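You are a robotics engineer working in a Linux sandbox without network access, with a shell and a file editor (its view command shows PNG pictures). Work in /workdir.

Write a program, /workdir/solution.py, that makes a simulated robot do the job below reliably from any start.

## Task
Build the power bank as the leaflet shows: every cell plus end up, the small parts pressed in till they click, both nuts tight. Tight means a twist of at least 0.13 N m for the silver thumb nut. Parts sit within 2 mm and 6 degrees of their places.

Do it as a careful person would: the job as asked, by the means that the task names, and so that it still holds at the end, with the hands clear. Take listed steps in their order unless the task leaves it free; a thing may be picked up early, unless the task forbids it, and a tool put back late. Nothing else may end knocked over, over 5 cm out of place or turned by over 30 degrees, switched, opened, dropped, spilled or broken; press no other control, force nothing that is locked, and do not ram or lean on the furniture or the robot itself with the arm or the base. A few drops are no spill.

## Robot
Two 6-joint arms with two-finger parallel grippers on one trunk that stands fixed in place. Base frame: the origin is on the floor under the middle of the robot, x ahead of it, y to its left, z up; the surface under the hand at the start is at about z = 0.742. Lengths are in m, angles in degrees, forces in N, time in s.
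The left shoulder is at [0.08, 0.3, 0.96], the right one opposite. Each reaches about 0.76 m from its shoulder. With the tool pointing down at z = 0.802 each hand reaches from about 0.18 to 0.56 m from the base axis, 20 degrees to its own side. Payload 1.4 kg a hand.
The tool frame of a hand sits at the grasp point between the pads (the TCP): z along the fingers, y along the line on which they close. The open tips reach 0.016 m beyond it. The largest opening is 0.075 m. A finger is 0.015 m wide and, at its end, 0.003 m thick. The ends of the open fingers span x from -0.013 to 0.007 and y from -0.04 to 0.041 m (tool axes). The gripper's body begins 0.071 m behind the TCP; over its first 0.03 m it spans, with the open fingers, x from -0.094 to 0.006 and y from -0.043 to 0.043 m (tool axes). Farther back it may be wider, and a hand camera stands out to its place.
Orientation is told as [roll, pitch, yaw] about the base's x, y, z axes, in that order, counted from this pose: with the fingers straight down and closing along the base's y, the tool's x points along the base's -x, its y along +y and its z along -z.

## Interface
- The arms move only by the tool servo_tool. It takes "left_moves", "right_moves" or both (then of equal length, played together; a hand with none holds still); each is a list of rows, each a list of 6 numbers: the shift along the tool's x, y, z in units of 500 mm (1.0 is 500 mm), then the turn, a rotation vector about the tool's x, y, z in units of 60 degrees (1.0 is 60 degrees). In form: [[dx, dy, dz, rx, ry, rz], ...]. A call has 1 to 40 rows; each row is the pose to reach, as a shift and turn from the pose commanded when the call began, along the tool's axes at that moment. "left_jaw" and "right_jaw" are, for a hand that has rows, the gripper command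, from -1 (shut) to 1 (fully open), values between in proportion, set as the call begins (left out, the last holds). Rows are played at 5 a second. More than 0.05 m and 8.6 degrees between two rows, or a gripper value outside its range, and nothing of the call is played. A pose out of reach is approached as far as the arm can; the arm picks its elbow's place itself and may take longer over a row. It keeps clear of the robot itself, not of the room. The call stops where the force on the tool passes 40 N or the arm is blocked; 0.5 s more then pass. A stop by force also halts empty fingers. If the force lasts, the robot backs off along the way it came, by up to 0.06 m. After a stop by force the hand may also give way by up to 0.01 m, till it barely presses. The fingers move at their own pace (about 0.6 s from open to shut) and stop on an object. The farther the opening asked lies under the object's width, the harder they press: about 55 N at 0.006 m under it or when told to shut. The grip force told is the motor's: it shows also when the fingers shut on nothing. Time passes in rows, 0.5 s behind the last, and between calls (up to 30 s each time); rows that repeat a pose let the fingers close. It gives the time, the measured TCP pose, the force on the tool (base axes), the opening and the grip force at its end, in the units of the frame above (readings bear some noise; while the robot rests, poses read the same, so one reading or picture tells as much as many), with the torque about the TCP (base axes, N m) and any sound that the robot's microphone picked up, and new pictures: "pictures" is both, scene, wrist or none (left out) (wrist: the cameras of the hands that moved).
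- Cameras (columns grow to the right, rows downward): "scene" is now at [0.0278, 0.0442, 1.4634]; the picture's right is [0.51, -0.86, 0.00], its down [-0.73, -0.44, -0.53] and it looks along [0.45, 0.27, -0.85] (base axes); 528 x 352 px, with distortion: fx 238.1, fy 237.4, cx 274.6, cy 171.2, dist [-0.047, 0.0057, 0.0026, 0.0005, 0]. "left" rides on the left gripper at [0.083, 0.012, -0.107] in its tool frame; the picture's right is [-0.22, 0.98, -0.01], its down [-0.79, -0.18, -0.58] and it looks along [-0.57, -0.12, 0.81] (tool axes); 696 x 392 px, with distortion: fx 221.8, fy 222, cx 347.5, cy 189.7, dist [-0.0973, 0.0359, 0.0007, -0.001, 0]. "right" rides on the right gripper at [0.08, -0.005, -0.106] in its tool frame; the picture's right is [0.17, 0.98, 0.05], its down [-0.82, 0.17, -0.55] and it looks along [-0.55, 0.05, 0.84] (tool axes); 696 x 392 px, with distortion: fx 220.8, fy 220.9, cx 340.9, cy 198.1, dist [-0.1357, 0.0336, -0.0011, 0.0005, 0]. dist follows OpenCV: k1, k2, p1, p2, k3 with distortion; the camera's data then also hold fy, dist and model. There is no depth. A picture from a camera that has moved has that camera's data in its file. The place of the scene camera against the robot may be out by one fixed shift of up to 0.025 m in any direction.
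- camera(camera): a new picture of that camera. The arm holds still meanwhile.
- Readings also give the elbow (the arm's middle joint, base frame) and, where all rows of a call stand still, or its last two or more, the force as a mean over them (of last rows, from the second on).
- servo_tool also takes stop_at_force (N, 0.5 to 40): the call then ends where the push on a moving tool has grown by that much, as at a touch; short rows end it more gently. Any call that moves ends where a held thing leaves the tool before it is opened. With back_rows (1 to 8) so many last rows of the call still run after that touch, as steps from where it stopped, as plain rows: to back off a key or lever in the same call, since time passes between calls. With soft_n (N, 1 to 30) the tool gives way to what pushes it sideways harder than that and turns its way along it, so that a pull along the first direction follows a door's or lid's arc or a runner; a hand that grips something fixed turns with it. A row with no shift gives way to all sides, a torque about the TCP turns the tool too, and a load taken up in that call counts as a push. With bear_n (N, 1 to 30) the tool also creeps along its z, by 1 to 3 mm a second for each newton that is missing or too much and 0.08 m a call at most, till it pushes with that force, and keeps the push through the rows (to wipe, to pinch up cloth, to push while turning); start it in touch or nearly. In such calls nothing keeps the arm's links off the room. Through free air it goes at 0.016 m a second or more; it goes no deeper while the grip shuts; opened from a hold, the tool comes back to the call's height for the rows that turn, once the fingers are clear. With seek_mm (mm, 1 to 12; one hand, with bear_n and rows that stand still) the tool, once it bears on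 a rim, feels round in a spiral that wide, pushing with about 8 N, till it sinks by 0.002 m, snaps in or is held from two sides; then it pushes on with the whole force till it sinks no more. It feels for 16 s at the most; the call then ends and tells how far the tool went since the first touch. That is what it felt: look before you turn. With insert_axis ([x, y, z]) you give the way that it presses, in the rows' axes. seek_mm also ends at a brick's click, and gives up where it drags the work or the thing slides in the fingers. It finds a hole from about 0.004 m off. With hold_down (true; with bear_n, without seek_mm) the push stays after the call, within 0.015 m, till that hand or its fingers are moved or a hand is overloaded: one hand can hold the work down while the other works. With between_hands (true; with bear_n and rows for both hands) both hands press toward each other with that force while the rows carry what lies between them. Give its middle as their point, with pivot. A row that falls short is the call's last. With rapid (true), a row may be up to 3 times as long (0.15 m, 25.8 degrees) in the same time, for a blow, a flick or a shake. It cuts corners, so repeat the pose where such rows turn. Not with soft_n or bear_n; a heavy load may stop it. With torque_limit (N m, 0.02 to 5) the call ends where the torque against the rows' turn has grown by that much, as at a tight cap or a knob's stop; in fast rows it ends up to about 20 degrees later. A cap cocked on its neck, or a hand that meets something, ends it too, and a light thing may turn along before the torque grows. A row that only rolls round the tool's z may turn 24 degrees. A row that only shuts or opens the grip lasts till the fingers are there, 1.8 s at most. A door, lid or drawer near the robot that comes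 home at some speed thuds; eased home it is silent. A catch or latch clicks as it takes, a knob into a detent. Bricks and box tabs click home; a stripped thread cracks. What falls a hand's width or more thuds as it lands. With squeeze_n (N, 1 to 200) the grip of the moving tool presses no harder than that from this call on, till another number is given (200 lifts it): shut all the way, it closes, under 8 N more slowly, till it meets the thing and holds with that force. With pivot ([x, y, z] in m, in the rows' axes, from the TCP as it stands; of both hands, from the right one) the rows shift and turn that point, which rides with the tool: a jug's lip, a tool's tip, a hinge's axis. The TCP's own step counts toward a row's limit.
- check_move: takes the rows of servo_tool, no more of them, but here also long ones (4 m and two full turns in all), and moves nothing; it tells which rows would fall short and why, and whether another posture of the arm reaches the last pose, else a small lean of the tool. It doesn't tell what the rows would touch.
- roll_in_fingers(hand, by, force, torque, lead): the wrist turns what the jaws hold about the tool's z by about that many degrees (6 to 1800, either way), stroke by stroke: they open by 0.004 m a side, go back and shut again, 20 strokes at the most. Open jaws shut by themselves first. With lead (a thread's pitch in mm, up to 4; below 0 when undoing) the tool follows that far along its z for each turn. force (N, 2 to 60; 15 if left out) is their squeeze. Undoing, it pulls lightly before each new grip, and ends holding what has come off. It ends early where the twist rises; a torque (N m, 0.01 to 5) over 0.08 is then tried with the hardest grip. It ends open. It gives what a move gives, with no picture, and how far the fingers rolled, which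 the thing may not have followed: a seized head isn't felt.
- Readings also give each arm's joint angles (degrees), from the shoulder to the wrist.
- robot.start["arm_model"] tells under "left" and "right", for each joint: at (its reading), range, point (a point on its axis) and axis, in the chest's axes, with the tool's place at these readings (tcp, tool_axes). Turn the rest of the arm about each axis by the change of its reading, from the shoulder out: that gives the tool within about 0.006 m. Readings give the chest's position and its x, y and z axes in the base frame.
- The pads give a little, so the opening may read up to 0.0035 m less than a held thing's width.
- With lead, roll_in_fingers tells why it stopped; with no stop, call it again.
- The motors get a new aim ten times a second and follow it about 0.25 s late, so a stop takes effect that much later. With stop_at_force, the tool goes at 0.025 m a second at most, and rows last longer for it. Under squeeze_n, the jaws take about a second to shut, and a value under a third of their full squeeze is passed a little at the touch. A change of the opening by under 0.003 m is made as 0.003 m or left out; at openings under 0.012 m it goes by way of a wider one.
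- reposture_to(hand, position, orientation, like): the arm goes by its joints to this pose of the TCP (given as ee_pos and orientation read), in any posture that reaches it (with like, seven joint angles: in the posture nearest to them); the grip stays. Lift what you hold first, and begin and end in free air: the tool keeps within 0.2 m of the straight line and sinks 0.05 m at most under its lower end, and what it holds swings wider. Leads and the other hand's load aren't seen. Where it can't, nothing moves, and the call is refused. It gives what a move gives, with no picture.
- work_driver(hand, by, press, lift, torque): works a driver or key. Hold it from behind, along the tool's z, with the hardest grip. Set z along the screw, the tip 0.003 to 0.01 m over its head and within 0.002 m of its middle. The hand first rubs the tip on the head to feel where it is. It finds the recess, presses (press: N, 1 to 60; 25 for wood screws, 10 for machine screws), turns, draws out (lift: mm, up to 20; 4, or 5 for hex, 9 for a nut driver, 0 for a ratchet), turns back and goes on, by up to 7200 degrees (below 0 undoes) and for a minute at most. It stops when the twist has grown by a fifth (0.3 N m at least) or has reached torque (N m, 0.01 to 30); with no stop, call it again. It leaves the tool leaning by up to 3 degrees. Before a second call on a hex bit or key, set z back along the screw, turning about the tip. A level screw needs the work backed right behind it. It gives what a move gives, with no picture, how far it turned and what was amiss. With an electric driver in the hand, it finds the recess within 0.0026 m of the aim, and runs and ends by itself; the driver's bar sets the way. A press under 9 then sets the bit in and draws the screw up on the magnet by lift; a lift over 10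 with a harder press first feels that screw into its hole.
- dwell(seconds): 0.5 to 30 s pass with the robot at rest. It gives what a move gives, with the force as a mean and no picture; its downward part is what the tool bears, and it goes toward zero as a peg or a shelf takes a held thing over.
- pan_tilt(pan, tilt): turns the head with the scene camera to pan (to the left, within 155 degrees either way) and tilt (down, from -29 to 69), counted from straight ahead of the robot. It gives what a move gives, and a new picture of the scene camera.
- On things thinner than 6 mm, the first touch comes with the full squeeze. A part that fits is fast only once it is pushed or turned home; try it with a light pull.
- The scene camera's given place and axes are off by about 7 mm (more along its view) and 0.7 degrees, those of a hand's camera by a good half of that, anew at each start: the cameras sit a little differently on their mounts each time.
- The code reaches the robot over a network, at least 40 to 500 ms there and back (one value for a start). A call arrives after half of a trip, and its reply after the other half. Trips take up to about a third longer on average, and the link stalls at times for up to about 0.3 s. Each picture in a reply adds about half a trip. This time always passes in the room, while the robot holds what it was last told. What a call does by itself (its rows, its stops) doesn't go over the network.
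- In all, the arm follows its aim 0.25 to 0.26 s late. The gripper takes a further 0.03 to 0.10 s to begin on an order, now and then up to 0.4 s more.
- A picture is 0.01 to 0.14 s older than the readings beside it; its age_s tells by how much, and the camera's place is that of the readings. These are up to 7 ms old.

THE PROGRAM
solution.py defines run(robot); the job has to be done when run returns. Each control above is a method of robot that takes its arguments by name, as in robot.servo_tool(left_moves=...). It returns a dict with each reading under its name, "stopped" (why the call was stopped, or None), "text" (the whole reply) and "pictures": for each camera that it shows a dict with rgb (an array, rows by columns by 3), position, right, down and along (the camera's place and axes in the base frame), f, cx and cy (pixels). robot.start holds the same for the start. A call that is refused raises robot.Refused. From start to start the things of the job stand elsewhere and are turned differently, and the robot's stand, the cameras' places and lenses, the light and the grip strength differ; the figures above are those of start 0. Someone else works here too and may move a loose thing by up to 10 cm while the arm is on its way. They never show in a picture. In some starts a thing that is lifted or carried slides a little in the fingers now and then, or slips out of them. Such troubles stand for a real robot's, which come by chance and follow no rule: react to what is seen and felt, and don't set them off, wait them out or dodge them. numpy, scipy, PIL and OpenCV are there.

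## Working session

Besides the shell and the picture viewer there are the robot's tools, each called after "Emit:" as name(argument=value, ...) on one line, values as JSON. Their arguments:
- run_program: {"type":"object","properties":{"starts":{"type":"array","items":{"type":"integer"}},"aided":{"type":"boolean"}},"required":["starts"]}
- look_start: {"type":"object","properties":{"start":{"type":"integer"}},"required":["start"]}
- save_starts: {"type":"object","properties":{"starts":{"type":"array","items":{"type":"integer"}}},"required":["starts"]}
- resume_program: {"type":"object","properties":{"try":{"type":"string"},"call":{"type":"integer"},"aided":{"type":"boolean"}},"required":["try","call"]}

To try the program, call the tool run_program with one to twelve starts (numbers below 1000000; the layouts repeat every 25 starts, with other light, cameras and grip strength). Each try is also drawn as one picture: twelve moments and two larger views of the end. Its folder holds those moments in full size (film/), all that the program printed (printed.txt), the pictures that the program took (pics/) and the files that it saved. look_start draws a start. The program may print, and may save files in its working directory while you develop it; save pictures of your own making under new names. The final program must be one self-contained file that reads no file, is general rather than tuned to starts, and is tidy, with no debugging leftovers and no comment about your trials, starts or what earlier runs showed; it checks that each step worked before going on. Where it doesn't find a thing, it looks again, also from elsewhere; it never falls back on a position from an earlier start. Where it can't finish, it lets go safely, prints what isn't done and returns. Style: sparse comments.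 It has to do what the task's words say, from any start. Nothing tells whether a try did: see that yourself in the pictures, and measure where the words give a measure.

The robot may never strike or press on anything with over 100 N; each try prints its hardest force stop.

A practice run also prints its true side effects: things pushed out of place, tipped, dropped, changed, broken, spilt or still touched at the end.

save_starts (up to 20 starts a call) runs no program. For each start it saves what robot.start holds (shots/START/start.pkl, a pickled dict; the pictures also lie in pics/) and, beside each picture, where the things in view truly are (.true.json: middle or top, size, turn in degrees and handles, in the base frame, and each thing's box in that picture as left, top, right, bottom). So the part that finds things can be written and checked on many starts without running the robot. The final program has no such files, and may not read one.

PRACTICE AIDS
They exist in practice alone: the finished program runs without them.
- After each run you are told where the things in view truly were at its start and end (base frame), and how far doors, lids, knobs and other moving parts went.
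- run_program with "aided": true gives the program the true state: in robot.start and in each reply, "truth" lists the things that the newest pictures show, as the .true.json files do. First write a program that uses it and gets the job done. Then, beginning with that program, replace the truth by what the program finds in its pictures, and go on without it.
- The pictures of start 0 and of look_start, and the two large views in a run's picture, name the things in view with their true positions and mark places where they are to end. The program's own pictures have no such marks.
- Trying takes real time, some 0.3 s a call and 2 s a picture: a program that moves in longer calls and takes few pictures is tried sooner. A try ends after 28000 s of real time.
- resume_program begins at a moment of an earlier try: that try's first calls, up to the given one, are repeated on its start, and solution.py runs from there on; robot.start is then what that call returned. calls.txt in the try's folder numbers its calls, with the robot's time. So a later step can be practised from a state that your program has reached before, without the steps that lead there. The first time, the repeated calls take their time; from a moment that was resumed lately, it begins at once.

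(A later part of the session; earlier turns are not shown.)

```bash
cd /workdir && cat src/60_grasp.py
```

```text
# ---------------------------------------------------------------- choosing grasps

# Place (x, y), direction and width of each pinch, the heights of the fingertips and of the part there, and a cost.
PINCHES = {
    **dict.fromkeys(("pink cell", "green cell"), [(0, 0, 0, 18, z, z + 10, (55 - z) / 25) for z in (55, 42, 28, 3)]),
    "contact plate": [(x, 0, 0, 44, z, 4, abs(x) / 25 + (z == 0)) for x in (0, -20, 20, -38, 38, -46, 46) for z in (-2.5, 0)],
    "charge board": [(x, 0, 0, 36, z, 2.6, abs(x) / 25 + (z == 0)) for x in (0, -16, 16) for z in (-0.8, 0)],
    "lamp chip": [(0, 0, turn, 18, 1.7, 5, 0) for turn in (0, 90)],
    "port block": [(0, 0, 0, 30, 6, 15, 0), (0, 0, 90, 16, 6, 15, 0)],
    "sleeve": [(x, 0, 0, 54, 52, 70, abs(x) / 25) for x in (0, -20, 20, -40, 40, -50, 50)],
    "top plate": [(x, 0, 0, 54, 0.5, 6, abs(x) / 25) for x in (0, -20, 20, -40, 40, -50, 50)],
    "nut": [(0, 0, 0, 20, 3.8, 13, 0)],
    "button": [(0, 0, 0, 12.3, 7.8, 14, 0)],
    "dome": [(0, 0, 0, 25.8, 7.5, 13.2, 0)],
}
FLAT = "charge board", "lamp chip"
SYMMETRY = {"lamp chip": 4, "port block": 2, "sleeve": 2}
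PAD = MM * np.array([(x, 0, z) for x in np.arange(-9, 6.6, 0.5) for z in np.arange(-5, 14.1, 0.5) if z + abs(x) < 20])
Grasp = collections.namedtuple("Grasp", "T approach width opening cost")
Plan = collections.namedtuple("Plan", "cost thing arm grasp goal")


def grasps(thing):
    """The poses of a hand that pinches the thing as it lies, in the thing's frame."""
    return grasps_from(thing.shape, (0, 0, 1) if thing.upright else tuple(thing.T[2, :3].round(2)))


@functools.lru_cache(4)
def grasps_from(shape, up):
    found, scale, upright = [], shape.scale, up == (0, 0, 1)
    tall = shape.box[1, 2]
    for x, y, turn, width, tip, top, cost in PINCHES[shape.name] + [(0, 0, None, tall + 0.5, 0, tall, 3)]:
        axes = np.array([UP, -UP]) if turn is None else rot(2, np.arange(turn, 360, 15 if shape.round else 180) * DEG)[:, :, 1]
        axes = axes[abs(axes @ up) < 0.14 + 0.1 * (not shape.round)]
        if not len(axes) or upright and top < tall - 6:
            continue
        ahead = unit(np.cross(axes, up))
        frames = pose(np.stack([ahead, axes, np.cross(ahead, axes)], -1), scale * np.array([x, y, (tip + top) / 2]))
        depth = (top - tip) / 2 if upright else np.clip(-((shape.edges[:, :3] - frames[0, :3, 3] / scale) @ up).min() - 1.5, 1, 4.5)
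        twistable = upright and shape.box[1, :2].max() > max(14, 0.6 * width)
        for lean, twist in itertools.product(range(-45, 71, 5), (0, 12, -12, 24, -24, 35, -35) if twistable else (0,)):
            pad = PAD @ tool_axes(0, lean * DEG).T
            z = -depth * scale - pad[:, 2].min()
            touching = pad[(pad[:, 2] + z > -(tip + top) / 2 * scale) & (pad[:, 2] + z < depth * scale)]
            T = pose(tool_axes(0, lean * DEG), (-touching[:, 0].mean(), 0, z))
            opening = width * scale / np.cos(twist * DEG) + 16 * MM * abs(np.tan(twist * DEG)) + 14 * MM
            found += [Grasp(*poses, width * scale, min(opening, 0.075), cost + (lean / 50) ** 2 + abs(twist) / 8)
                      for poses in frames[:, None] @ spin(2, [0, twist * DEG]) @ T if opening < 0.084]
    return found


def alike(shape, T):
    """All poses in which the shape looks the same."""
    count = 24 if shape.round else SYMMETRY.get(shape.name, 1)
    return (T[..., None, :, :] @ spin(2, np.arange(count) * 2 * np.pi / count)).reshape(-1, 4, 4)


def levelled(shape, R):
    """The nearest way for the shape to lie flat."""
    ways = np.r_[[unit(R[2] * [1, 1, 0])] if shape.round else compass(4), [UP, -UP]]
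    return Rotation.align_vectors(UP, R @ ways[np.argmax(ways @ R[2])])[0].as_matrix() @ R


def placings(shape, places, lie):
    return places[:, None] @ spin(2, np.arange(24) * 15 * DEG) @ resting(shape, lie, 0)


def ends(shape):
    return shape.bounds() * [not shape.round, 0, 0]


def aside(shape, T, goal):
    return (apply(T, ends(shape)) - apply(goal, ends(shape)))[:, :2].ravel()


class Handler(Rig):
    """Picks parts up and steers them to their places."""

    STRADDLE, PITCH, TIGHT = 0.034, 0.75 * MM, 0.185
    setbacks = 0

    def strain(self, arm, tools, lift, thing, slant=0.25):
        """A cost that grows as the tool poses, also when lifted, near the arm's limits; endless where the hand has no room."""
        outer = np.r_[apply(arm.calibration.mount, corners((-0.023, -0.023, -0.03), (0.023, 0.023, 0))),
                      corners(*PALM[1]), [(-0.044, 0, -0.2), (0.02, 0, -0.12)]]
        costs = np.full(tools.shape[:-2], np.inf)
        fine = (abs(tools[..., 2, 1]) < slant) & ((tools[..., 2, :3] @ outer.T).min(-1) + tools[..., 2, 3] > self.scene.level)
        room = np.minimum(*(arm.room(arm.joints(shift(z=z) @ tools[fine])) for z in (0, lift)))
        fine[fine] = room > 0
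        costs[fine] = np.where(self.scene.inside(apply(tools[fine], outer), thing).any(-1), np.inf,
                               3 * np.exp(-room[room > 0] / (7 * DEG)) + 0.6 * abs(tools[fine][:, 2, 1]) / slant ** 2)
        return costs

    def choose_grasp(self, thing, goal, release, hover):
        """The cheapest plan to take the thing to the goal, over which the hand works between two heights."""
        shape, rooms, options = thing.shape, {}, []
        candidates, goals, sunk = grasps(thing), alike(shape, goal), max(self.scene.level + thing.reach(-UP), 0)
        poses, approaches = np.reshape([grasp[:2] for grasp in candidates], (-1, 2, 4, 4)).swapaxes(0, 1)

        def crowding(arm, T, gap):
            key = arm, round(gap, 3), T.round(3).tobytes()
            if key not in rooms:
                rooms[key] = self.clearance(arm, arm.joints(shift(z=sunk) @ T), arm.hand(gap, (None, None)), [thing])
            return 1.5 * np.exp(-rooms[key] / (4 * MM)) if rooms[key] > -MM else np.inf

        for arm in self.arms:
            picking = self.strain(arm, thing.T @ approaches, (20 if "cell" in shape.name else 5) * MM, thing)
            picking += [grasp.cost for grasp in candidates] + RANDOM.uniform(0, min(self.setbacks, 3), len(poses))
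            costs = picking + 1.5 * self.strain(arm, shift(z=release) @ goals[:, None] @ poses, hover - release, thing)
            options += [Plan(costs[i, k], thing, arm, candidates[k], goals[i]) for i, k in np.argwhere(costs < 16)]
        best = Plan(np.inf, thing, None, None, None)
        for cost, _, arm, grasp, T in sorted(options, key=lambda plan: plan.cost):
            if cost > best.cost:
                break
            cost += crowding(arm, thing.T @ grasp.approach, grasp.opening)
            if cost < best.cost:
                cost += crowding(arm, shift(z=release) @ T @ grasp.T, grasp.width + 0.005)
                turned = moved(shift(z=3 * MM) @ thing.T @ grasp.approach @ inv(grasp.T), shape.balls())
                if cost < best.cost and (np.allclose(grasp.T, grasp.approach) or self.scene.clearance(turned, [thing]) > 0):
                    best = Plan(cost, thing, arm, grasp, T)
        return best

    def ease(self, thing, spots, candidates, costs):
        """For each spot, the least cost of holding the thing there in one of the grasps, whose other costs are given by arm."""
        total = np.full(spots.shape[:-2], np.inf)
        for arm in self.arms:
            level = [self.strain(arm, spots[::-(len(spots) // 5 + 1)] @ grasp.T, 0, thing).min() if cost < 16 else np.inf
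                     for grasp, cost in zip(candidates, costs[arm])]
            for k in np.argsort(costs[arm] + level)[:min(12, np.isfinite(level).sum())]:
                total = np.minimum(total, costs[arm][k] + self.strain(arm, spots @ candidates[k].T, 5 * MM, thing))
        return total

    def choose_stopover(self, thing, task=None, lie=np.eye(3), avoid=None):
        """A plan that sets the thing down where a new grasp can go on with the task; its cost covers both."""
        shape, start, candidates, places = thing.shape, thing.T, grasps(thing), self.scene.free_spots(thing)
        spots, rests = (placings(shape, places, R) for R in (lie, levelled(shape, lie)))
        best = Plan(np.inf, thing, None, None, None)
        if not candidates or not len(spots):
            return best
        _, approaches, _, _, own = (np.array(column) for column in zip(*candidates))
        remoteness = sum(norm(spots[..., :2, 3] - arm.base[:2]) for arm in self.arms)
        costs = self.ease(thing, spots, candidates, {arm: own + self.strain(arm, start @ approaches, 5 * MM, thing) for arm in self.arms})
        costs += 3 * remoteness + RANDOM.uniform(0, 0.5, costs.shape)
        if avoid:
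            costs[norm(spots[..., :3, 3] - avoid.middle) < 0.15] = np.inf
        if task:
            (goal, release, hover), rested = task, Thing(shape, rests[0, 0])
            turns = len(alike(shape, start)) if rested.upright else 1
            candidates = grasps(rested)[::24 if turns == 24 else 1]
            poses, _, _, _, own = (np.array(column) for column in zip(*candidates))
            tools = shift(z=release) @ alike(shape, goal)[:, None] @ poses
            going = self.ease(thing, rests, candidates, {arm: own + self.strain(arm, tools, hover - release, thing).min(0) for arm in self.arms})
            costs += np.min([np.roll(going, k, 1) for k in range(0, 24, 24 // turns)], axis=0, initial=30)
        for tried in range(25):
            k = np.unravel_index(costs.argmin(), costs.shape)
            if costs[k] == np.inf or (tried > 5 and (best.cost < 30 or best.arm is None)):
                break
            costs += 3 * np.exp(-norm(spots[..., :3, 3] - spots[k][:3, 3]) / 0.05 - norm(spots[..., :3, 0] - spots[k][:3, 0]) * (not shape.round))
            plan = self.choose_grasp(thing, spots[k], MM, 8 * MM)
            thing.T = rests[k]
            onward = min(self.choose_grasp(thing, *task).cost, 30 + 20 * remoteness[k]) if task and plan.arm else 3 * remoteness[k]
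            thing.T = start
            best = min(best, plan._replace(cost=plan.cost + onward), key=lambda plan: plan.cost)
        return best

    def choose_turn(self, thing):
        """A plan that sets the thing down nearer to upright, or else as it lies at a better place for that."""
        def lies(tilt):
            return [rot(axis, sign * tilt * DEG) for axis in (0, 1) for sign in (1, -1)][:1 if shape.round or not tilt else 4]

        def task(tilt):
            few = places[[abs(norm((places[:, :3, 3] - arm.base)[:, :2]) - reach).argmin() for arm in self.arms for reach in (0.22, 0.42)]]
            return np.array([placings(shape, few, lie)[:, ::2] for lie in lies(tilt)]), MM, 8 * MM

        shape, places = thing.shape, self.scene.free_spots(thing)
        tilts, onward = (0,) if "cell" in shape.name else (0, 10, 18), None
        if thing.T[2, 2] < -0.5:
            tilts, onward = ((90, 100), task(10)) if len(shape.lies) > 2 else ((60, 70, 80), None)
        for tilt in tilts:
            plan = min((self.choose_stopover(thing, onward, lie) for lie in lies(tilt)), key=lambda plan: plan.cost)
            if plan.arm:
                return plan
        return self.choose_stopover(thing, task(tilts[-1]), levelled(shape, thing.T[:3, :3]))

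    def remoteness(self, point):
        return min(norm((point - arm.base)[:2]) for arm in self.arms)

    def settle(self, arm, goal, miss, tries=6):
        """Steers the joints to the goal till the miss, in shares of what is allowed, is small enough."""
        aim, T = arm.aim_for(goal), arm.tool_at(goal)
        way = arm.trail(arm.line(T))
        self.make_room(arm, [goal])
        for k in range(tries):
            self.follow(arm, way + arm.shiver(aim))
            self.look(arm)
            arm.bias += 0.15 * np.clip(aim - arm.reading - arm.bias, -0.3 * DEG, 0.3 * DEG)
            trace("   miss", (arm.tool - T)[:3, 3] / MM, round(miss(), 1), round(arm.view.support))
            if miss() < 1 + 0.2 * k:
                break
            aim, way = aim + arm.towards(T) / min(1.2 + 0.4 * k, 2), []

    def confirm(self, arm, thing, near=False):
        """Makes sure that the thing still lies where it was seen; from near, the hand's shadow leaves less to judge by."""
        views, before = [self.look(arm)], thing.T
        others = [other for other in self.scene.things if other is not thing]
        fit([thing.doubt(1.5 if near else 3, 0.5, 0.5, 3)], views, others)
        rating = likeness(thing, views, others)(thing.T[None], 0)[0]
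        placed = arm.view.support > 40
        searches = 0 if near or thing.reviewed and placed else 1 if thing.reviewed else 2
        for flat, turn, gain, least in [(5, 6, 1.15, 0.15), (15, 15, 1.4, 0.3)][:searches]:
            if rating < 0.4:
                rival = Thing(thing.shape, before).doubt(flat, 0.5, 0.5, turn)
                better = search(rival, views, others, 400)
                if better > max(gain * rating, least):
                    fit([rival.doubt(2, 0.5, 0.5, 3)], views, others)
                    thing.T, rating = rival.T, better
        trace("  seen", (thing.T - before)[:3, 3] / MM, round(rating, 2), round(thing.agreement, 2), round(arm.view.support))
        if rating < 0.15 * thing.shape.plainness and not near and not thing.reviewed:
            self.lose(thing, "is no longer where it was")
        if norm(thing.T[:3, 3] - before[:3, 3]) > (4 if near or placed else 7) * MM:
            self.unsure.append(thing)
            raise Trouble(f"the {thing} has moved")
        thing.reviewed = False

    def pick(self, plan):
        _, thing, arm, grasp, _ = plan
        above = self.rise(arm, arm.joints(thing.T @ grasp.approach), arm.hand(grasp.opening), [thing])
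        self.travel(arm, above[min(3, len(above) - 1)], grasp.opening)
        self.focus = thing
        self.confirm(arm, thing)
        T = thing.T @ grasp.approach
        allowed = MM * np.array([1.5, 1.5, 1.5 if T[2, 3] > self.scene.level + 0.05 and thing.radius > 0.03 else 0.6])
        self.steer(arm, thing, T, allowed)
        self.confirm(arm, thing, near=True)
        self.focus = None
        for rows, squeeze in (9, 6), (3, 30):
            arm.play([arm.aim] * rows, gap=0, squeeze_n=squeeze)
        trace("  gap", arm.gap / MM, round(grasp.width / MM, 1))
        if not -4 * MM < arm.gap - grasp.width < 2 * MM:
            self.follow(arm, [arm.aim] * 4, gap=max(grasp.opening, arm.gap + 8 * MM))
            self.back_off(arm, thing)
            self.lose(thing, "was not caught well")
        # The shutting fingers centre the part and turn it into line.
        grip = inv(self.look(arm).tool) @ thing.T
        pinch = grip @ grasp.T
        grip = shift(y=-pinch[1, 3]) @ about(pinch[:3, 3], cv2.Rodrigues(np.cross(pinch[:3, 1], [0, 1, 0]))[0]) @ grip
        arm.held, arm.grip, arm.sure_grip, arm.width = thing, grip, grip, arm.gap
        self.gauge(arm, slips=[(0.5, 0.5)])
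        arm.sure_grip = arm.grip

    def gauge(self, arm, base=None, slips=((1.5, 2), (4, 8))):
        """Finds the held part, and with both cameras the base that it goes on, in new pictures."""
< truncated lines 255-423 >
...ts(goal @ inv(arm.grip))
        return arm.room(q) > -2 * DEG and self.clearance(arm, q, arm.hand(load=(None, None))) > room

    def set_aside(self, arm):
        """Sets the held thing down on a free spot nearby, upright if the grip allows it."""
        thing = arm.held
        for lift, lie in itertools.product((0, 8 * MM, 20 * MM), (np.eye(3), (arm.tool @ arm.grip)[:3, :3])):
            spots = placings(thing.shape, self.scene.free_spots(thing), lie).reshape(-1, 4, 4)
            costs = self.strain(arm, shift(z=lift) @ spots @ inv(arm.grip), 0.01, thing)
            costs += 4 * norm(spots[:, :3, 3] - thing.middle) - 200 * spots[:, 2, 3] * (not lift)
            for k in np.argsort(costs)[:min(300, np.isfinite(costs).sum())]:
                if self.can_hold(arm, shift(z=4 * MM + lift) @ spots[k]):
                    self.unsure.append(thing)
                    return self.set_down(arm, spots[k])
        raise Trouble(f"there is no room to set the {thing} down")

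    def set_down(self, arm, goal):
        self.travel(arm, arm.joints(shift(z=8 * MM) @ goal @ inv(arm.grip)))
        self.follow(arm, arm.shiver(arm.aim_for(arm.joints(shift(z=8 * MM) @ goal @ inv(arm.grip)))))
        self.gauge(arm)
        self.follow(arm, arm.trail(arm.line(shift(z=goal[2, 3] - arm.held.T[2, 3] - 2 * MM) @ arm.tool, 1.5 * MM)))
        self.gauge(arm)
        thing = arm.held
        ground = goal[2, 3] - thing.shape.reach(-goal[2, :3])
        thing.T = shift(*thing.middle[:2]) @ spin(2, heading(thing.T @ inv(goal))) @ resting(thing.shape, levelled(thing.shape, goal[:3, :3]), ground)
        self.let_go(arm)

    def let_go(self, arm):
        thing, width = arm.held, arm.gap
        gaps = [min(width + extra, 0.075) for extra in (0.014, 0.01, 0.006)]
        gap = next((g for g in gaps if self.clearance(arm, arm.q, arm.hand(g, (None, None))) > MM), gaps[-1])
        arm.held = None
        self.follow(arm, [arm.aim] * 4, gap=gap)
        self.back_off(arm, thing)

    def back_off(self, arm, thing):
        self.follow(arm, arm.trail(self.rise(arm, arm.q, arm.hand(), [thing])[1:4]))

    def choose_touch(self, thing, spots, force, roll=0, ways=np.zeros((1, 3)), depth=0.4 * MM):
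        """The cost, the arm and the tool poses with which the shut fingers, reaching below the spots by the depth, push them along the ways."""
        grid = np.array(list(itertools.product(range(0, 360, 10), range(-20, 71, 5), range(-roll, roll + 1, 22))))
        grid = grid + bool(roll) * RANDOM.uniform(-1, 1, grid.shape) * [5, 2.5, 11]
        R = tool_axes(grid[:, 0] * DEG, grid[:, 1] * DEG) @ rot(2, grid[:, 2] * DEG)
        tips = np.concatenate([np.linspace(hull[:4], hull[4:], 6) for hull in hand_hulls(0)[[3, 4, 9, 10]]]).reshape(-1, 3) @ np.swapaxes(R, 1, 2)
        level = tips[..., 2:].min(1, keepdims=True) + depth
        weights = np.swapaxes(np.exp(tips @ ways.T / MM) * (tips[..., 2:] < level), 1, 2)
        weights /= weights.sum(2, keepdims=True)
        tools = pose(R[:, None], spots - weights @ tips * [1, 1, 0] - level * UP)
        breadth = norm(np.sqrt(weights[:, 0]) * ((tips - weights[:, :1] @ tips) @ np.cross(UP, ways[0])))
        costs = np.array([self.strain(arm, tools, 0.01, thing, 1).max(1) + 2 * norm(arm.tool[:3, 3] - spots[0]) for arm in self.arms])
        costs += (grid[:, 1] / 35) ** 2 + abs(grid[:, 2]) / 200 + 12 * np.exp(-(breadth / (3 * MM)) ** 2) * thing.small
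        for i, k in list(zip(*np.unravel_index(np.argsort(costs, None), costs.shape)))[:min(500, np.isfinite(costs).sum())]:
            arm = self.arms[i]
            if all(arm.room(q + arm.yielding(q, spot, -force * UP)) > 0
                   and self.clearance(arm, arm.swung(q, -3 * MM * bool(roll)), arm.hand(0), [thing]) > (1.5 - min(self.setbacks, 3)) * MM
                   for q, spot in zip(arm.joints(tools[k]), spots)):
                return costs[i, k], arm, tools[k]
        return np.inf, None, None

    def touch_down(self, arm, T, height=7 * MM, tolerance=1.2 * MM):
        self.travel(arm, arm.swung(arm.joints(T), height + 5 * MM), 0)
        self.look(arm)
        self.descend(arm, T, height, tolerance)

    def press(self, thing, top, way):
        """Pushes the thing down with shut fingers, after drawing it along the way if there is one; tells whether it clicked."""
        spot = apply(thing.T, top) + 3 * MM * way
        _, arm, tools = self.choose_touch(thing, spot[None], 35)
        if arm is None:
            raise Trouble(f"no hand can press the {thing}")
        self.touch_down(arm, tools[0])
        arm.heard = ""
        if way.any():
            forces = np.outer(np.interp(np.arange(36), [3, 22, 28, 33], [0, 2.4, 2.4, 0]), way) - 5 * UP
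            self.follow(arm, arm.stir(arm.aim_for(arm.q), 1.3, 36) + arm.yielding(arm.q, spot, forces))
            trace("   rubbed", way, arm.heard, self.look(arm).tool[:3, 3] / MM - tools[0, :3, 3] / MM)
        clicked = arm.clicked or self.push(arm, spot)
        self.back_off(arm, thing)
        return clicked

    def pulls(self, thing):
        """Ways to shove a small thing along, or to draw it under a fingertip: a cost, its poses, and the touch."""
        top = np.array([*thing.middle[:2], thing.reach(UP)])
        for way, length in itertools.product(compass(24), (0.02, 0.03, 0.045, 0.065, 0.09, 0.12)):
            moves = pose(p=np.linspace(0, length, 6)[:, None] * way)
            last = self.remoteness(top + length * way)
            if last < max(self.remoteness(top) - 0.012, 0.55):
                bare = sample(self.scene.bare, (top[:2] + moves[:, :2, 3] - self.scene.AREA[0]) / Mosaic.PITCH) > 0.012
                cost = 40 * length * (3 - 2 * bare.mean()) + 100 * max(last - 0.65, 0) + 8 * (last > 0.668)
                start = np.interp(self.remoteness(top), (0.725, 0.742), (-5 * MM, 5 * MM))
                yield cost + 1, moves @ thing.T, dict(spots=top + np.linspace(start, length + 3 * MM, 6)[:, None] * way, force=2.5)
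                if self.remoteness(top - 0.1 * way) < 0.765:
                    spots = top + (np.linspace(-9 * MM, length, 6) - top @ way - thing.reach(-way))[:, None] * way
                    yield cost, moves @ thing.T, dict(spots=spots, force=1.2, ways=way[None], depth=top[2] + thing.reach(-UP) - 4.5 * MM)

    def swings(self, thing):
        """Ways to turn a long thing by a push at one end, likewise."""
        (x, y, tall), lift = thing.shape.bounds()[1], thing.T[2, 3] - self.scene.level
        for angle, end in itertools.product(DEG * np.array([25, -25, 40, -40, 55, -55, 70, -70]), (1, -1)):
            pivot, side = apply(thing.T, (-end * x * (0.15 if lift > 7 * MM else 0.7), 0, 0)), end * np.sign(angle)
            poses = np.array([about(pivot, R) @ thing.T for R in rot(2, np.linspace(0, angle, 5))])
            spots = apply(np.r_[[thing.T @ shift(y=-side * 9 * MM)], poses], [(end * (x - 10 * MM), -side * y, tall - 2 * MM)])[:, 0]
            ways = side * poses[[0, *range(5)], :3, 1]
            outward = self.remoteness(spots[2]) > self.remoteness(spots[1])
            if outward and tall > 0.02:
                spots[:, 2] = self.scene.level + 0.03
            depth = np.clip(spots[0, 2] - self.scene.level - 5 * MM, MM, 0.025 if outward else 0.012)
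            yield 3 * abs(angle) + 7 * outward, poses, dict(spots=spots, force=1.2 * (tall < 0.02), ways=ways, depth=depth)

    def choose_coax(self, thing, bound=np.inf):
        """The cheapest way under the bound to shift the thing with a fingertip: its cost, and what coax needs."""
        compact = thing.shape.round or thing.small
        start, skip, options, best = thing.T, [thing, *self.scene.risers[:0 if compact else None]], [], (bound,)
        for cost, poses, touch in sorted(self.pulls(thing) if compact else self.swings(thing), key=lambda way: way[0]):
            rooms = [self.scene.clearance(moved(T, thing.shape.balls()), skip, False) for T in (start, *poses)]
            if min(rooms) > min(rooms[0] - MM, 2 * MM) and len(options) < 70 and cost + 3 < bound:
                thing.T, cost = poses[-1], cost + RANDOM.uniform(0, min(0.4 * self.setbacks ** 2, 3))
                options.append((cost + min(self.choose_grasp(thing, thing.T, MM, MM).cost, 30) / 2, thing.T, touch))
                thing.T = start
        for cost, end, touch in sorted(options, key=lambda option: option[0]):
            if cost + (15 if thing.small and "ways" not in touch else 3) < best[0]:
                touching, arm, tools = self.choose_touch(thing, roll=110, **touch)
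                best = min(best, (cost + touching, arm, tools, end, touch["force"]), key=lambda option: option[0])
        return best

    def coax(self, thing, arm, tools, end, force):
        """Moves the shut fingers along, bearing on the thing or on the ground with the force."""
        trace("coax", thing, arm.side, (end - thing.T)[:2, 3] / MM, force, arm.joints(tools[0]) / DEG, round(np.arccos(-tools[0, 2, 2]) / DEG), round(self.remoteness(end[:3, 3]), 3))
        self.focus = thing
        self.unsure += [thing, *self.scene.neighbours(thing)]
        self.touch_down(arm, tools[0], np.clip(thing.reach(UP) - tools[0, 2, 3] + 0.02, 0.012, 0.022), 1.8 * MM)
        way = arm.way(np.concatenate([np.linspace(a, b, 4, endpoint=False) for a, b in zip(tools, tools[1:])] + [tools[-1:]]))
        weight = [arm.yielding(q, thing.middle, -force * UP) for q in way]
        self.follow(arm, [arm.aim_for(way[0]) + weight[0]] * 2)
        self.follow(arm, np.add(arm.trail(way), weight))
        thing.origin, thing.T = thing.middle, end
        self.follow(arm, arm.trail([arm.swung(arm.q, z * MM) for z in (5, 12, 20, 28)]))

    def push(self, arm, spot, forces=(8, 15, 21, 27, 33), **options):
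        """Pushes down at the spot, harder and harder, and tells whether something clicked."""
        q, arm.heard, extra = arm.q, "", np.zeros(3)
        for force in forces:
            stopped = arm.play(np.linspace(arm.aim, arm.aim_for(q) + arm.yielding(q, spot, extra - force * UP), 6), **options)
            extra += [0.3, 0.3, 0.7] * np.clip(arm.force - force * UP, -4, 4)
            trace("   press", force, arm.force, arm.heard)
            if arm.clicked or stopped:
                break
        self.follow(arm, np.linspace(arm.aim, arm.aim_for(q) + arm.yielding(q, spot, -2.0 * arm.clicked * UP), 8))
        return arm.clicked

    def choose_stroke(self, nut):
        """The arm, and its grasps on the nut one after another, for the longest clockwise stroke."""
        options = []
        for arm, grasp in itertools.product(self.arms, grasps(nut)[::24]):
            if grasp.T[0, 2] > np.sin(12 * DEG):
                outward = np.arctan2(*apply(inv(nut.T), arm.base)[1::-1]) + np.pi
                poses = spin(2, outward - np.arange(-112, 113, 7) * DEG) @ grasp.T
                joints = arm.joints(nut.T @ poses)
                free = [arm.room(q) > 3 * DEG and self.clearance(arm, q, arm.hand(self.STRADDLE), [nut]) > 3 * MM for q in joints]
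                for good, cost in (free, 9), (free & (joints[:, 2] > 45 * DEG), 0):
                    runs = [list(run) for fine, run in itertools.groupby(range(len(poses)), good.__getitem__) if fine]
                    cost += 3 * grasp.T[0, 2] + RANDOM.uniform(0, 3 * self.setbacks)
                    options += [(len(run) - cost, arm, poses[run]) for run in runs if len(run) > 3]
        if not options:
            raise Trouble("no hand can turn the nut")
        return max(options, key=lambda option: option[0])[1:]

    def straddle(self, arm, nut, grasp):
        T = nut.T @ grasp
        if norm(offset(arm.tool, T) / np.repeat([6 * MM, 20 * DEG], 3)) > 1:
            self.travel(arm, arm.swung(arm.joints(T), 0.018), self.STRADDLE)
            self.look(arm)
        self.steer(arm, nut, T, 1.1 * MM)

    def stroke(self, arm, tools, squeeze):
        """Turns with a grip so light that it slips on a snug nut, and swings back open."""
        way = arm.way(tools)
        slid_off = arm.play([arm.aim] * 7 + arm.trail(way), gap=0, squeeze_n=squeeze) or arm.gap < 15 * MM
        back = way[:norm(way - arm.q).argmin() + 1][::-1]
        trace("  stroke", round(arm.gap / MM, 1), (arm.tool - tools[-1])[:3, 3] / MM)
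        self.follow(arm, [arm.aim] * 4 + arm.trail([*back, back[-1]]), gap=self.STRADDLE)
        return not slid_off

    def twist_home(self, arm, nut, grasp, angle):
        """Turns the nut in small steps with a hard grip, by the angle at most, and returns the twist that it took."""
        def twist(step):
            turned.append(turned[-1] + step)
            self.follow(arm, arm.trail([arm.way(about(nut.middle, rot(2, -turned[-1])) @ start)] * 3))
            return (arm.torque + np.cross(arm.tool[:3, 3] - nut.middle, arm.force))[2]

        def gripped():
            return abs(arm.gap / nut.shape.scale - 18.8) < 3

        def taken():
            return max(np.mean(twists[-3:]) - 0.035, np.mean(twists[-6:]), twists[-1] - 0.2) - friction

        self.straddle(arm, nut, grasp)
        start, turned = arm.tool, [0]
        friction = np.mean([twist(2.5 * DEG) for _ in range(4)][1:])
        twists = [friction] * 6
        self.follow(arm, [arm.aim] * 7, gap=0, squeeze_n=60)
        while gripped() and turned[-1] < angle and taken() < self.TIGHT:
            twists.append(twist(DEG * (2.5 if len(twists) < 8 or twists[-1] > friction + 0.12 else 5)))
        trace("  twist", round(friction, 2), np.round((np.array(twists[4:]) - friction) * 100), round(arm.gap / MM))
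        result = taken() if gripped() else 0.05
        self.follow(arm, [arm.aim_for(arm.q)] * 2)
        self.follow(arm, [arm.aim] * 4, gap=self.STRADDLE)
        return result

    def screw(self, nut, seat, height):
        """Spins the nut down from the given height over its seat, and tells whether it came tight."""
        nut.T, twist = seat.at(), 0.0
        arm, poses = self.choose_stroke(nut)
        self.make_room(arm, arm.joints(nut.T @ poses))
        advance = self.PITCH * 7 * (len(poses) - 1) / 360
        for squeeze in 8, *[12] * 9:
            misses = 0
            for k in range(int(max(height, 0.7 * MM) / advance) + 1 if twist < 0.04 else 0):
                left = max(height - (k + 1) * advance, 0)
                nut.T = seat.at(left)
                if misses or k % 5 == 0:
                    self.straddle(arm, nut, poses[0])
                misses = 0 if self.stroke(arm, nut.T @ poses, squeeze) else misses + 1
                if misses > (3 if left > 1.5 * MM else 0):
                    break
            first = RANDOM.integers(len(poses) // 2)
            nut.T, height = seat.at(), 0
            twist = self.twist_home(arm, nut, poses[first], 7 * DEG * (len(poses) - 1 - first))
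            if twist >= self.TIGHT or misses > 3:
                break
        self.back_off(arm, nut)
        return twist >= self.TIGHT
```

```bash
cd /workdir && sed -n 253,425p src/60_grasp.py
```

```text
    def gauge(self, arm, base=None, slips=((1.5, 2), (4, 8))):
        """Finds the held part, and with both cameras the base that it goes on, in new pictures."""
        views, held, things, trials = [self.look(a) for a in (arm, arm.partner)[:2 if base else 1]], arm.held, self.scene.things, []
        if base:
            before = base.T  # dev
            self.scene.track(base, views, loose_views=True)
        for slide, swing in slips:
            lever = adjoint(inv(arm.grip)) * np.r_[MM * np.array([slide, 0.6, slide]), DEG * np.array([0.7, swing, 0.7])]
            held.T, held.cov = arm.view.tool @ arm.sure_grip, lever @ lever.T
            rating = search(held, views, things, colour_weight=0.6)
            trials.append((0.89 * rating - 0.03 if trials else rating, held.T, held.cov, bool(trials)))
            if rating > 0.6:
                break
        held.rating, held.T, held.cov, slid = max(trials, key=lambda trial: trial[0])
        fit([held], views, things, (2, 1.5))
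        trace("   gauge", offset(arm.sure_grip, inv(arm.view.tool) @ held.T) / np.repeat([MM, DEG], 3), [round(100 * t[0]) for t in trials], round(held.agreement, 2), base and (offset(before, base.T)[[0, 1, 5]] / [MM, MM, DEG], round(float(base.agreement), 2), [len(outline(v, held, things)[0]) for v in views], round(norm(views[1].eye - held.middle), 2)))
        arm.locate()
        arm.grip = inv(arm.tool) @ held.T
        if slid and held.rating > 0.3 or base and likeness(held, views[1:], things, 0.6)(held.T[None], 0)[0] > 0.35:
            arm.sure_grip = arm.grip

    def trim(self, arm, miss, tolerance):
        """Steers by the wrist alone, which moves finest, till the miss is within the tolerance."""
        for k in range(5):
            now, step = miss(arm.q), arm.wrist_step(miss)
            trace("    trim", now[:4] / MM, round(arm.view.support))
            if abs(now).max() < tolerance * (1 + 0.15 * k) or abs(miss(arm.q + step) - now).max() < tolerance / 2:
                break
            self.follow(arm, arm.shiver(arm.aim + np.clip(step * (0.7 if k else 0.95), -1.5 * DEG, 1.5 * DEG), WRIST_ONLY))
            self.look(arm)

    def descend(self, arm, T, height=7 * MM, tolerance=1.2 * MM):
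        """Takes aim from above, and lets the shoulder alone sink till the tool is at the pose or rests on something."""
        def landing():
            return arm.swung(arm.q, (T - arm.tool)[2, 3])

        self.settle(arm, arm.swung(arm.joints(T), height), lambda: norm((arm.tool_at(landing()) - T)[:2, 3]) / tolerance)
        touch = arm.aim + landing() - arm.q
        for way, slack in (1, 0.6 * MM), (-1, 1.8 * MM), (1, 1.5 * MM):
            lead = 0.35 * DEG
            while way * (arm.tool - T)[2, 3] > slack:
                if lead > 1.4 * DEG:
                    return
                self.follow(arm, np.linspace(arm.aim, touch + way * lead * SHOULDER_ONLY, 3 if lead > 0.4 * DEG else 7))
                lead += np.clip(way * (landing() - arm.q)[1], 0.1 * DEG, 0.3 * DEG)

    def steer(self, arm, thing, T, allowed):
        """Brings the open hand to a pose about the thing, within what is allowed along the base's axes."""
        def miss():
            return (abs(arm.tool - T)[:3, 3] / allowed).max()

        self.settle(arm, arm.joints(T), miss, 3)
        if miss() > np.interp(arm.q[2] / DEG, (35, 55), (2.2, 1.5)):
            self.descend(arm, T)
            trace("   sunk", (arm.tool - T)[:3, 3] / MM)
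        if abs(arm.tool - T)[:3, 3].max() > (5 + 0.5 * self.setbacks) * MM:
            self.back_off(arm, thing)
            self.unsure += self.scene.neighbours(thing)
            raise Trouble(f"the hand does not get to the {thing}")

    def line_up(self, arm, goal, tolerance, hover=3.5 * MM):
        """Brings the held part to where the shoulder alone can lower it into the pose; returns the aim for that."""
        held = arm.held

        def landing(q):
            return arm.swung(q, (goal - arm.tool_at(q) @ arm.grip)[2, 3])

        def miss(q):
            return aside(held.shape, arm.tool_at(landing(q)) @ arm.grip, goal)

        self.settle(arm, arm.swung(arm.joints(goal @ inv(arm.grip)), hover),
                    lambda: max(abs(miss(arm.q)).max(), abs(held.T[2, 3] - goal[2, 3] - hover)) / (2.5 * MM))
        self.trim(arm, miss, tolerance)
        return arm.aim + landing(arm.q) - arm.q

    def lower(self, arm, touch, height):
        """Lowers the shoulder past the aim for a touch, against its friction, till the tool has sunk by the height."""
        down, level = arm.swung(arm.q, -MM) - arm.q, arm.tool[2, 3] - height
        for lead in DEG * np.array([0.9, 1.25, 1.6]):
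            self.follow(arm, np.linspace(arm.aim, touch + 4 * down + lead * SHOULDER_ONLY, 7))
            if arm.tool[2, 3] < level + 0.7 * MM:
                break

    def rummage(self, arm, touch, depth, attempt):
        sinking = np.arange(-2, depth / MM, 0.16)[:, None] * (arm.swung(arm.q, -MM) - arm.q)
        self.follow(arm, arm.stir(touch, 2.2 + 0.08 * attempt, len(sinking)) + sinking)

    def thread(self, arm, seat, entry, attempt):
        """Feels with the nut's face for the top of the stud, and tells whether the nut then sinks onto the stud."""
        def lower(goal, tolerance, beyond):
            touch = self.line_up(arm, goal, tolerance)
            self.lower(arm, touch, (arm.held.T - goal)[2, 3] + beyond)
            return touch

        def height():
            self.look(arm)
            trace("   depth", offset(seat.at(entry), arm.held.T) / np.repeat([MM, DEG], 3), arm.force, "thread")
            return seat.miss(arm.held)[1]

        def lifts():
            return any(self.slide(arm, seat, top + lift) or height() > top + 0.7 * MM for lift in (5 * MM, 8 * MM))

        lower(shift(*5 * MM * (-1) ** attempt * arm.tool[:2, 1]) @ seat.at(entry), 1.2 * MM, 5 * MM)
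        top = height()
        if not lifts():
            return True
        if abs(top - entry) > 3.5 * MM:
            return False
        touch = lower(shift(*RANDOM.normal(0, 0.15 * MM * attempt, 2)) @ seat.at(top), 0.5 * MM, 2.2 * MM)
        if height() > top - 1.5 * MM:
            self.rummage(arm, touch, 9 * MM, attempt)
        return height() < top - 1.1 * MM or not lifts()

    def enter(self, arm, seat, entry, play, attempt):
        """Lines the held part up over its seat, whose mouth is at the height entry, and tells whether it went in."""
        def inside():
            self.look(arm)
            depth = goal[2, 3] - apply(held.T, ends(held.shape))[:, 2].max()
            trace("   depth", offset(seat.at(entry), held.T) / np.repeat([MM, DEG], 3), arm.force, knack)
            beside = abs(aside(held.shape, held.T, goal)).max()
            if shallow:
                return arm.clicked or depth > -2 * MM and beside < (3.5 if knack == "hook" or seat.name in FLAT else 2) * MM
            return depth > 2 * MM and beside < play + (3 if peg else 1.5) * MM

        held, goal = arm.held, seat.at(entry)
        peg, shallow = held.shape.round and held.small, entry < 2.5 * MM
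        knack = "hook" if shallow and attempt % 2 or peg and attempt % 3 != 1 else "seek" if peg else "stir"
        if knack == "hook" and self.hook(arm, seat.at(0.4 * entry) if shallow else goal):
            return inside()
        touch = self.line_up(arm, goal, max(0.6 * play, 0.5 * MM))
        self.lower(arm, touch, (held.T - goal)[2, 3])
        if not shallow and inside():
            return True
        self.rummage(arm, touch, (9 if attempt or peg else 4.5) * MM, attempt)
        if peg and not inside() and not arm.play([arm.aim] * 3, bear_n=6, seek_mm=3, insert_axis=(-arm.tool[2, :3]).tolist()):
            arm.let_up(self.robot.dwell(seconds=0.5))
        return inside()

    def hook(self, arm, goal):
        """Slides the tilted part along till its lowest point catches in the seat, and rights it; tells whether there was room."""
        def tool(back, tilt):
            turn = about(apply(goal, corner), cv2.Rodrigues(np.cross(UP, way) * tilt * slope)[0])
            return shift(*-3.5 * MM * back * way) @ turn @ goal @ inv(arm.grip)

        shape, k = arm.held.shape, np.arange(49)
        half = shape.bounds()[1] * [1, 1, 0]
        if shape.round:
            slope, ways = 14 * DEG, np.outer([1, -1], unit(np.cross(arm.tool[:3, 1], UP))) @ goal[:3, :3]
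        else:
            slope, ways = min(2.2 * MM / half[:2].min(), 11 * DEG), compass(8)[1::2]
        for way in RANDOM.permutation(ways):
            corner, way = half * (way if shape.round else np.sign(way)), goal[:3, :3] @ way
            tools = np.array([tool(*stage) for stage in zip(np.interp(k, [6, 15], [1, 0]), np.interp(k, [22, 38], [1, 0]))])
            path, start = arm.joints(tools), tools[0] @ arm.grip
            if arm.room(path).min() > 3 * DEG and self.can_hold(arm, shift(z=2.5 * MM) @ start):
                touch = self.line_up(arm, start, 0.7 * MM)
                self.lower(arm, touch, (arm.held.T - start)[2, 3])
                forces = np.outer(np.interp(k, [8, 20, 38, 46], [0, 2.2, 2.2, 0.5]), way) - 6 * UP
                aims = [q - path[0] + arm.yielding(q, apply(goal, corner), force) for q, force in zip(path, forces)]
                self.follow(arm, arm.stir(touch, 1.3, 48) + aims[1:])
                return True
        return False

    def slide(self, arm, seat, height):
        """Moves the held part straight up or down, with a trembling wrist."""
        way = arm.trail(arm.line(shift(z=height - seat.miss(arm.held)[1]) @ arm.tool, 1.2 * MM))
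        self.follow(arm, [aim + (-1) ** k * 1.5 * arm.STICTION * WRIST_ONLY for k, aim in enumerate(way)] + way[-1:])
        self.look(arm)

    def can_hold(self, arm, goal, room=0.0):
        q = arm.joints(goal @ inv(arm.grip))
        return arm.room(q) > -2 * DEG and self.clearance(arm, q, arm.hand(load=(None, None))) > room
```

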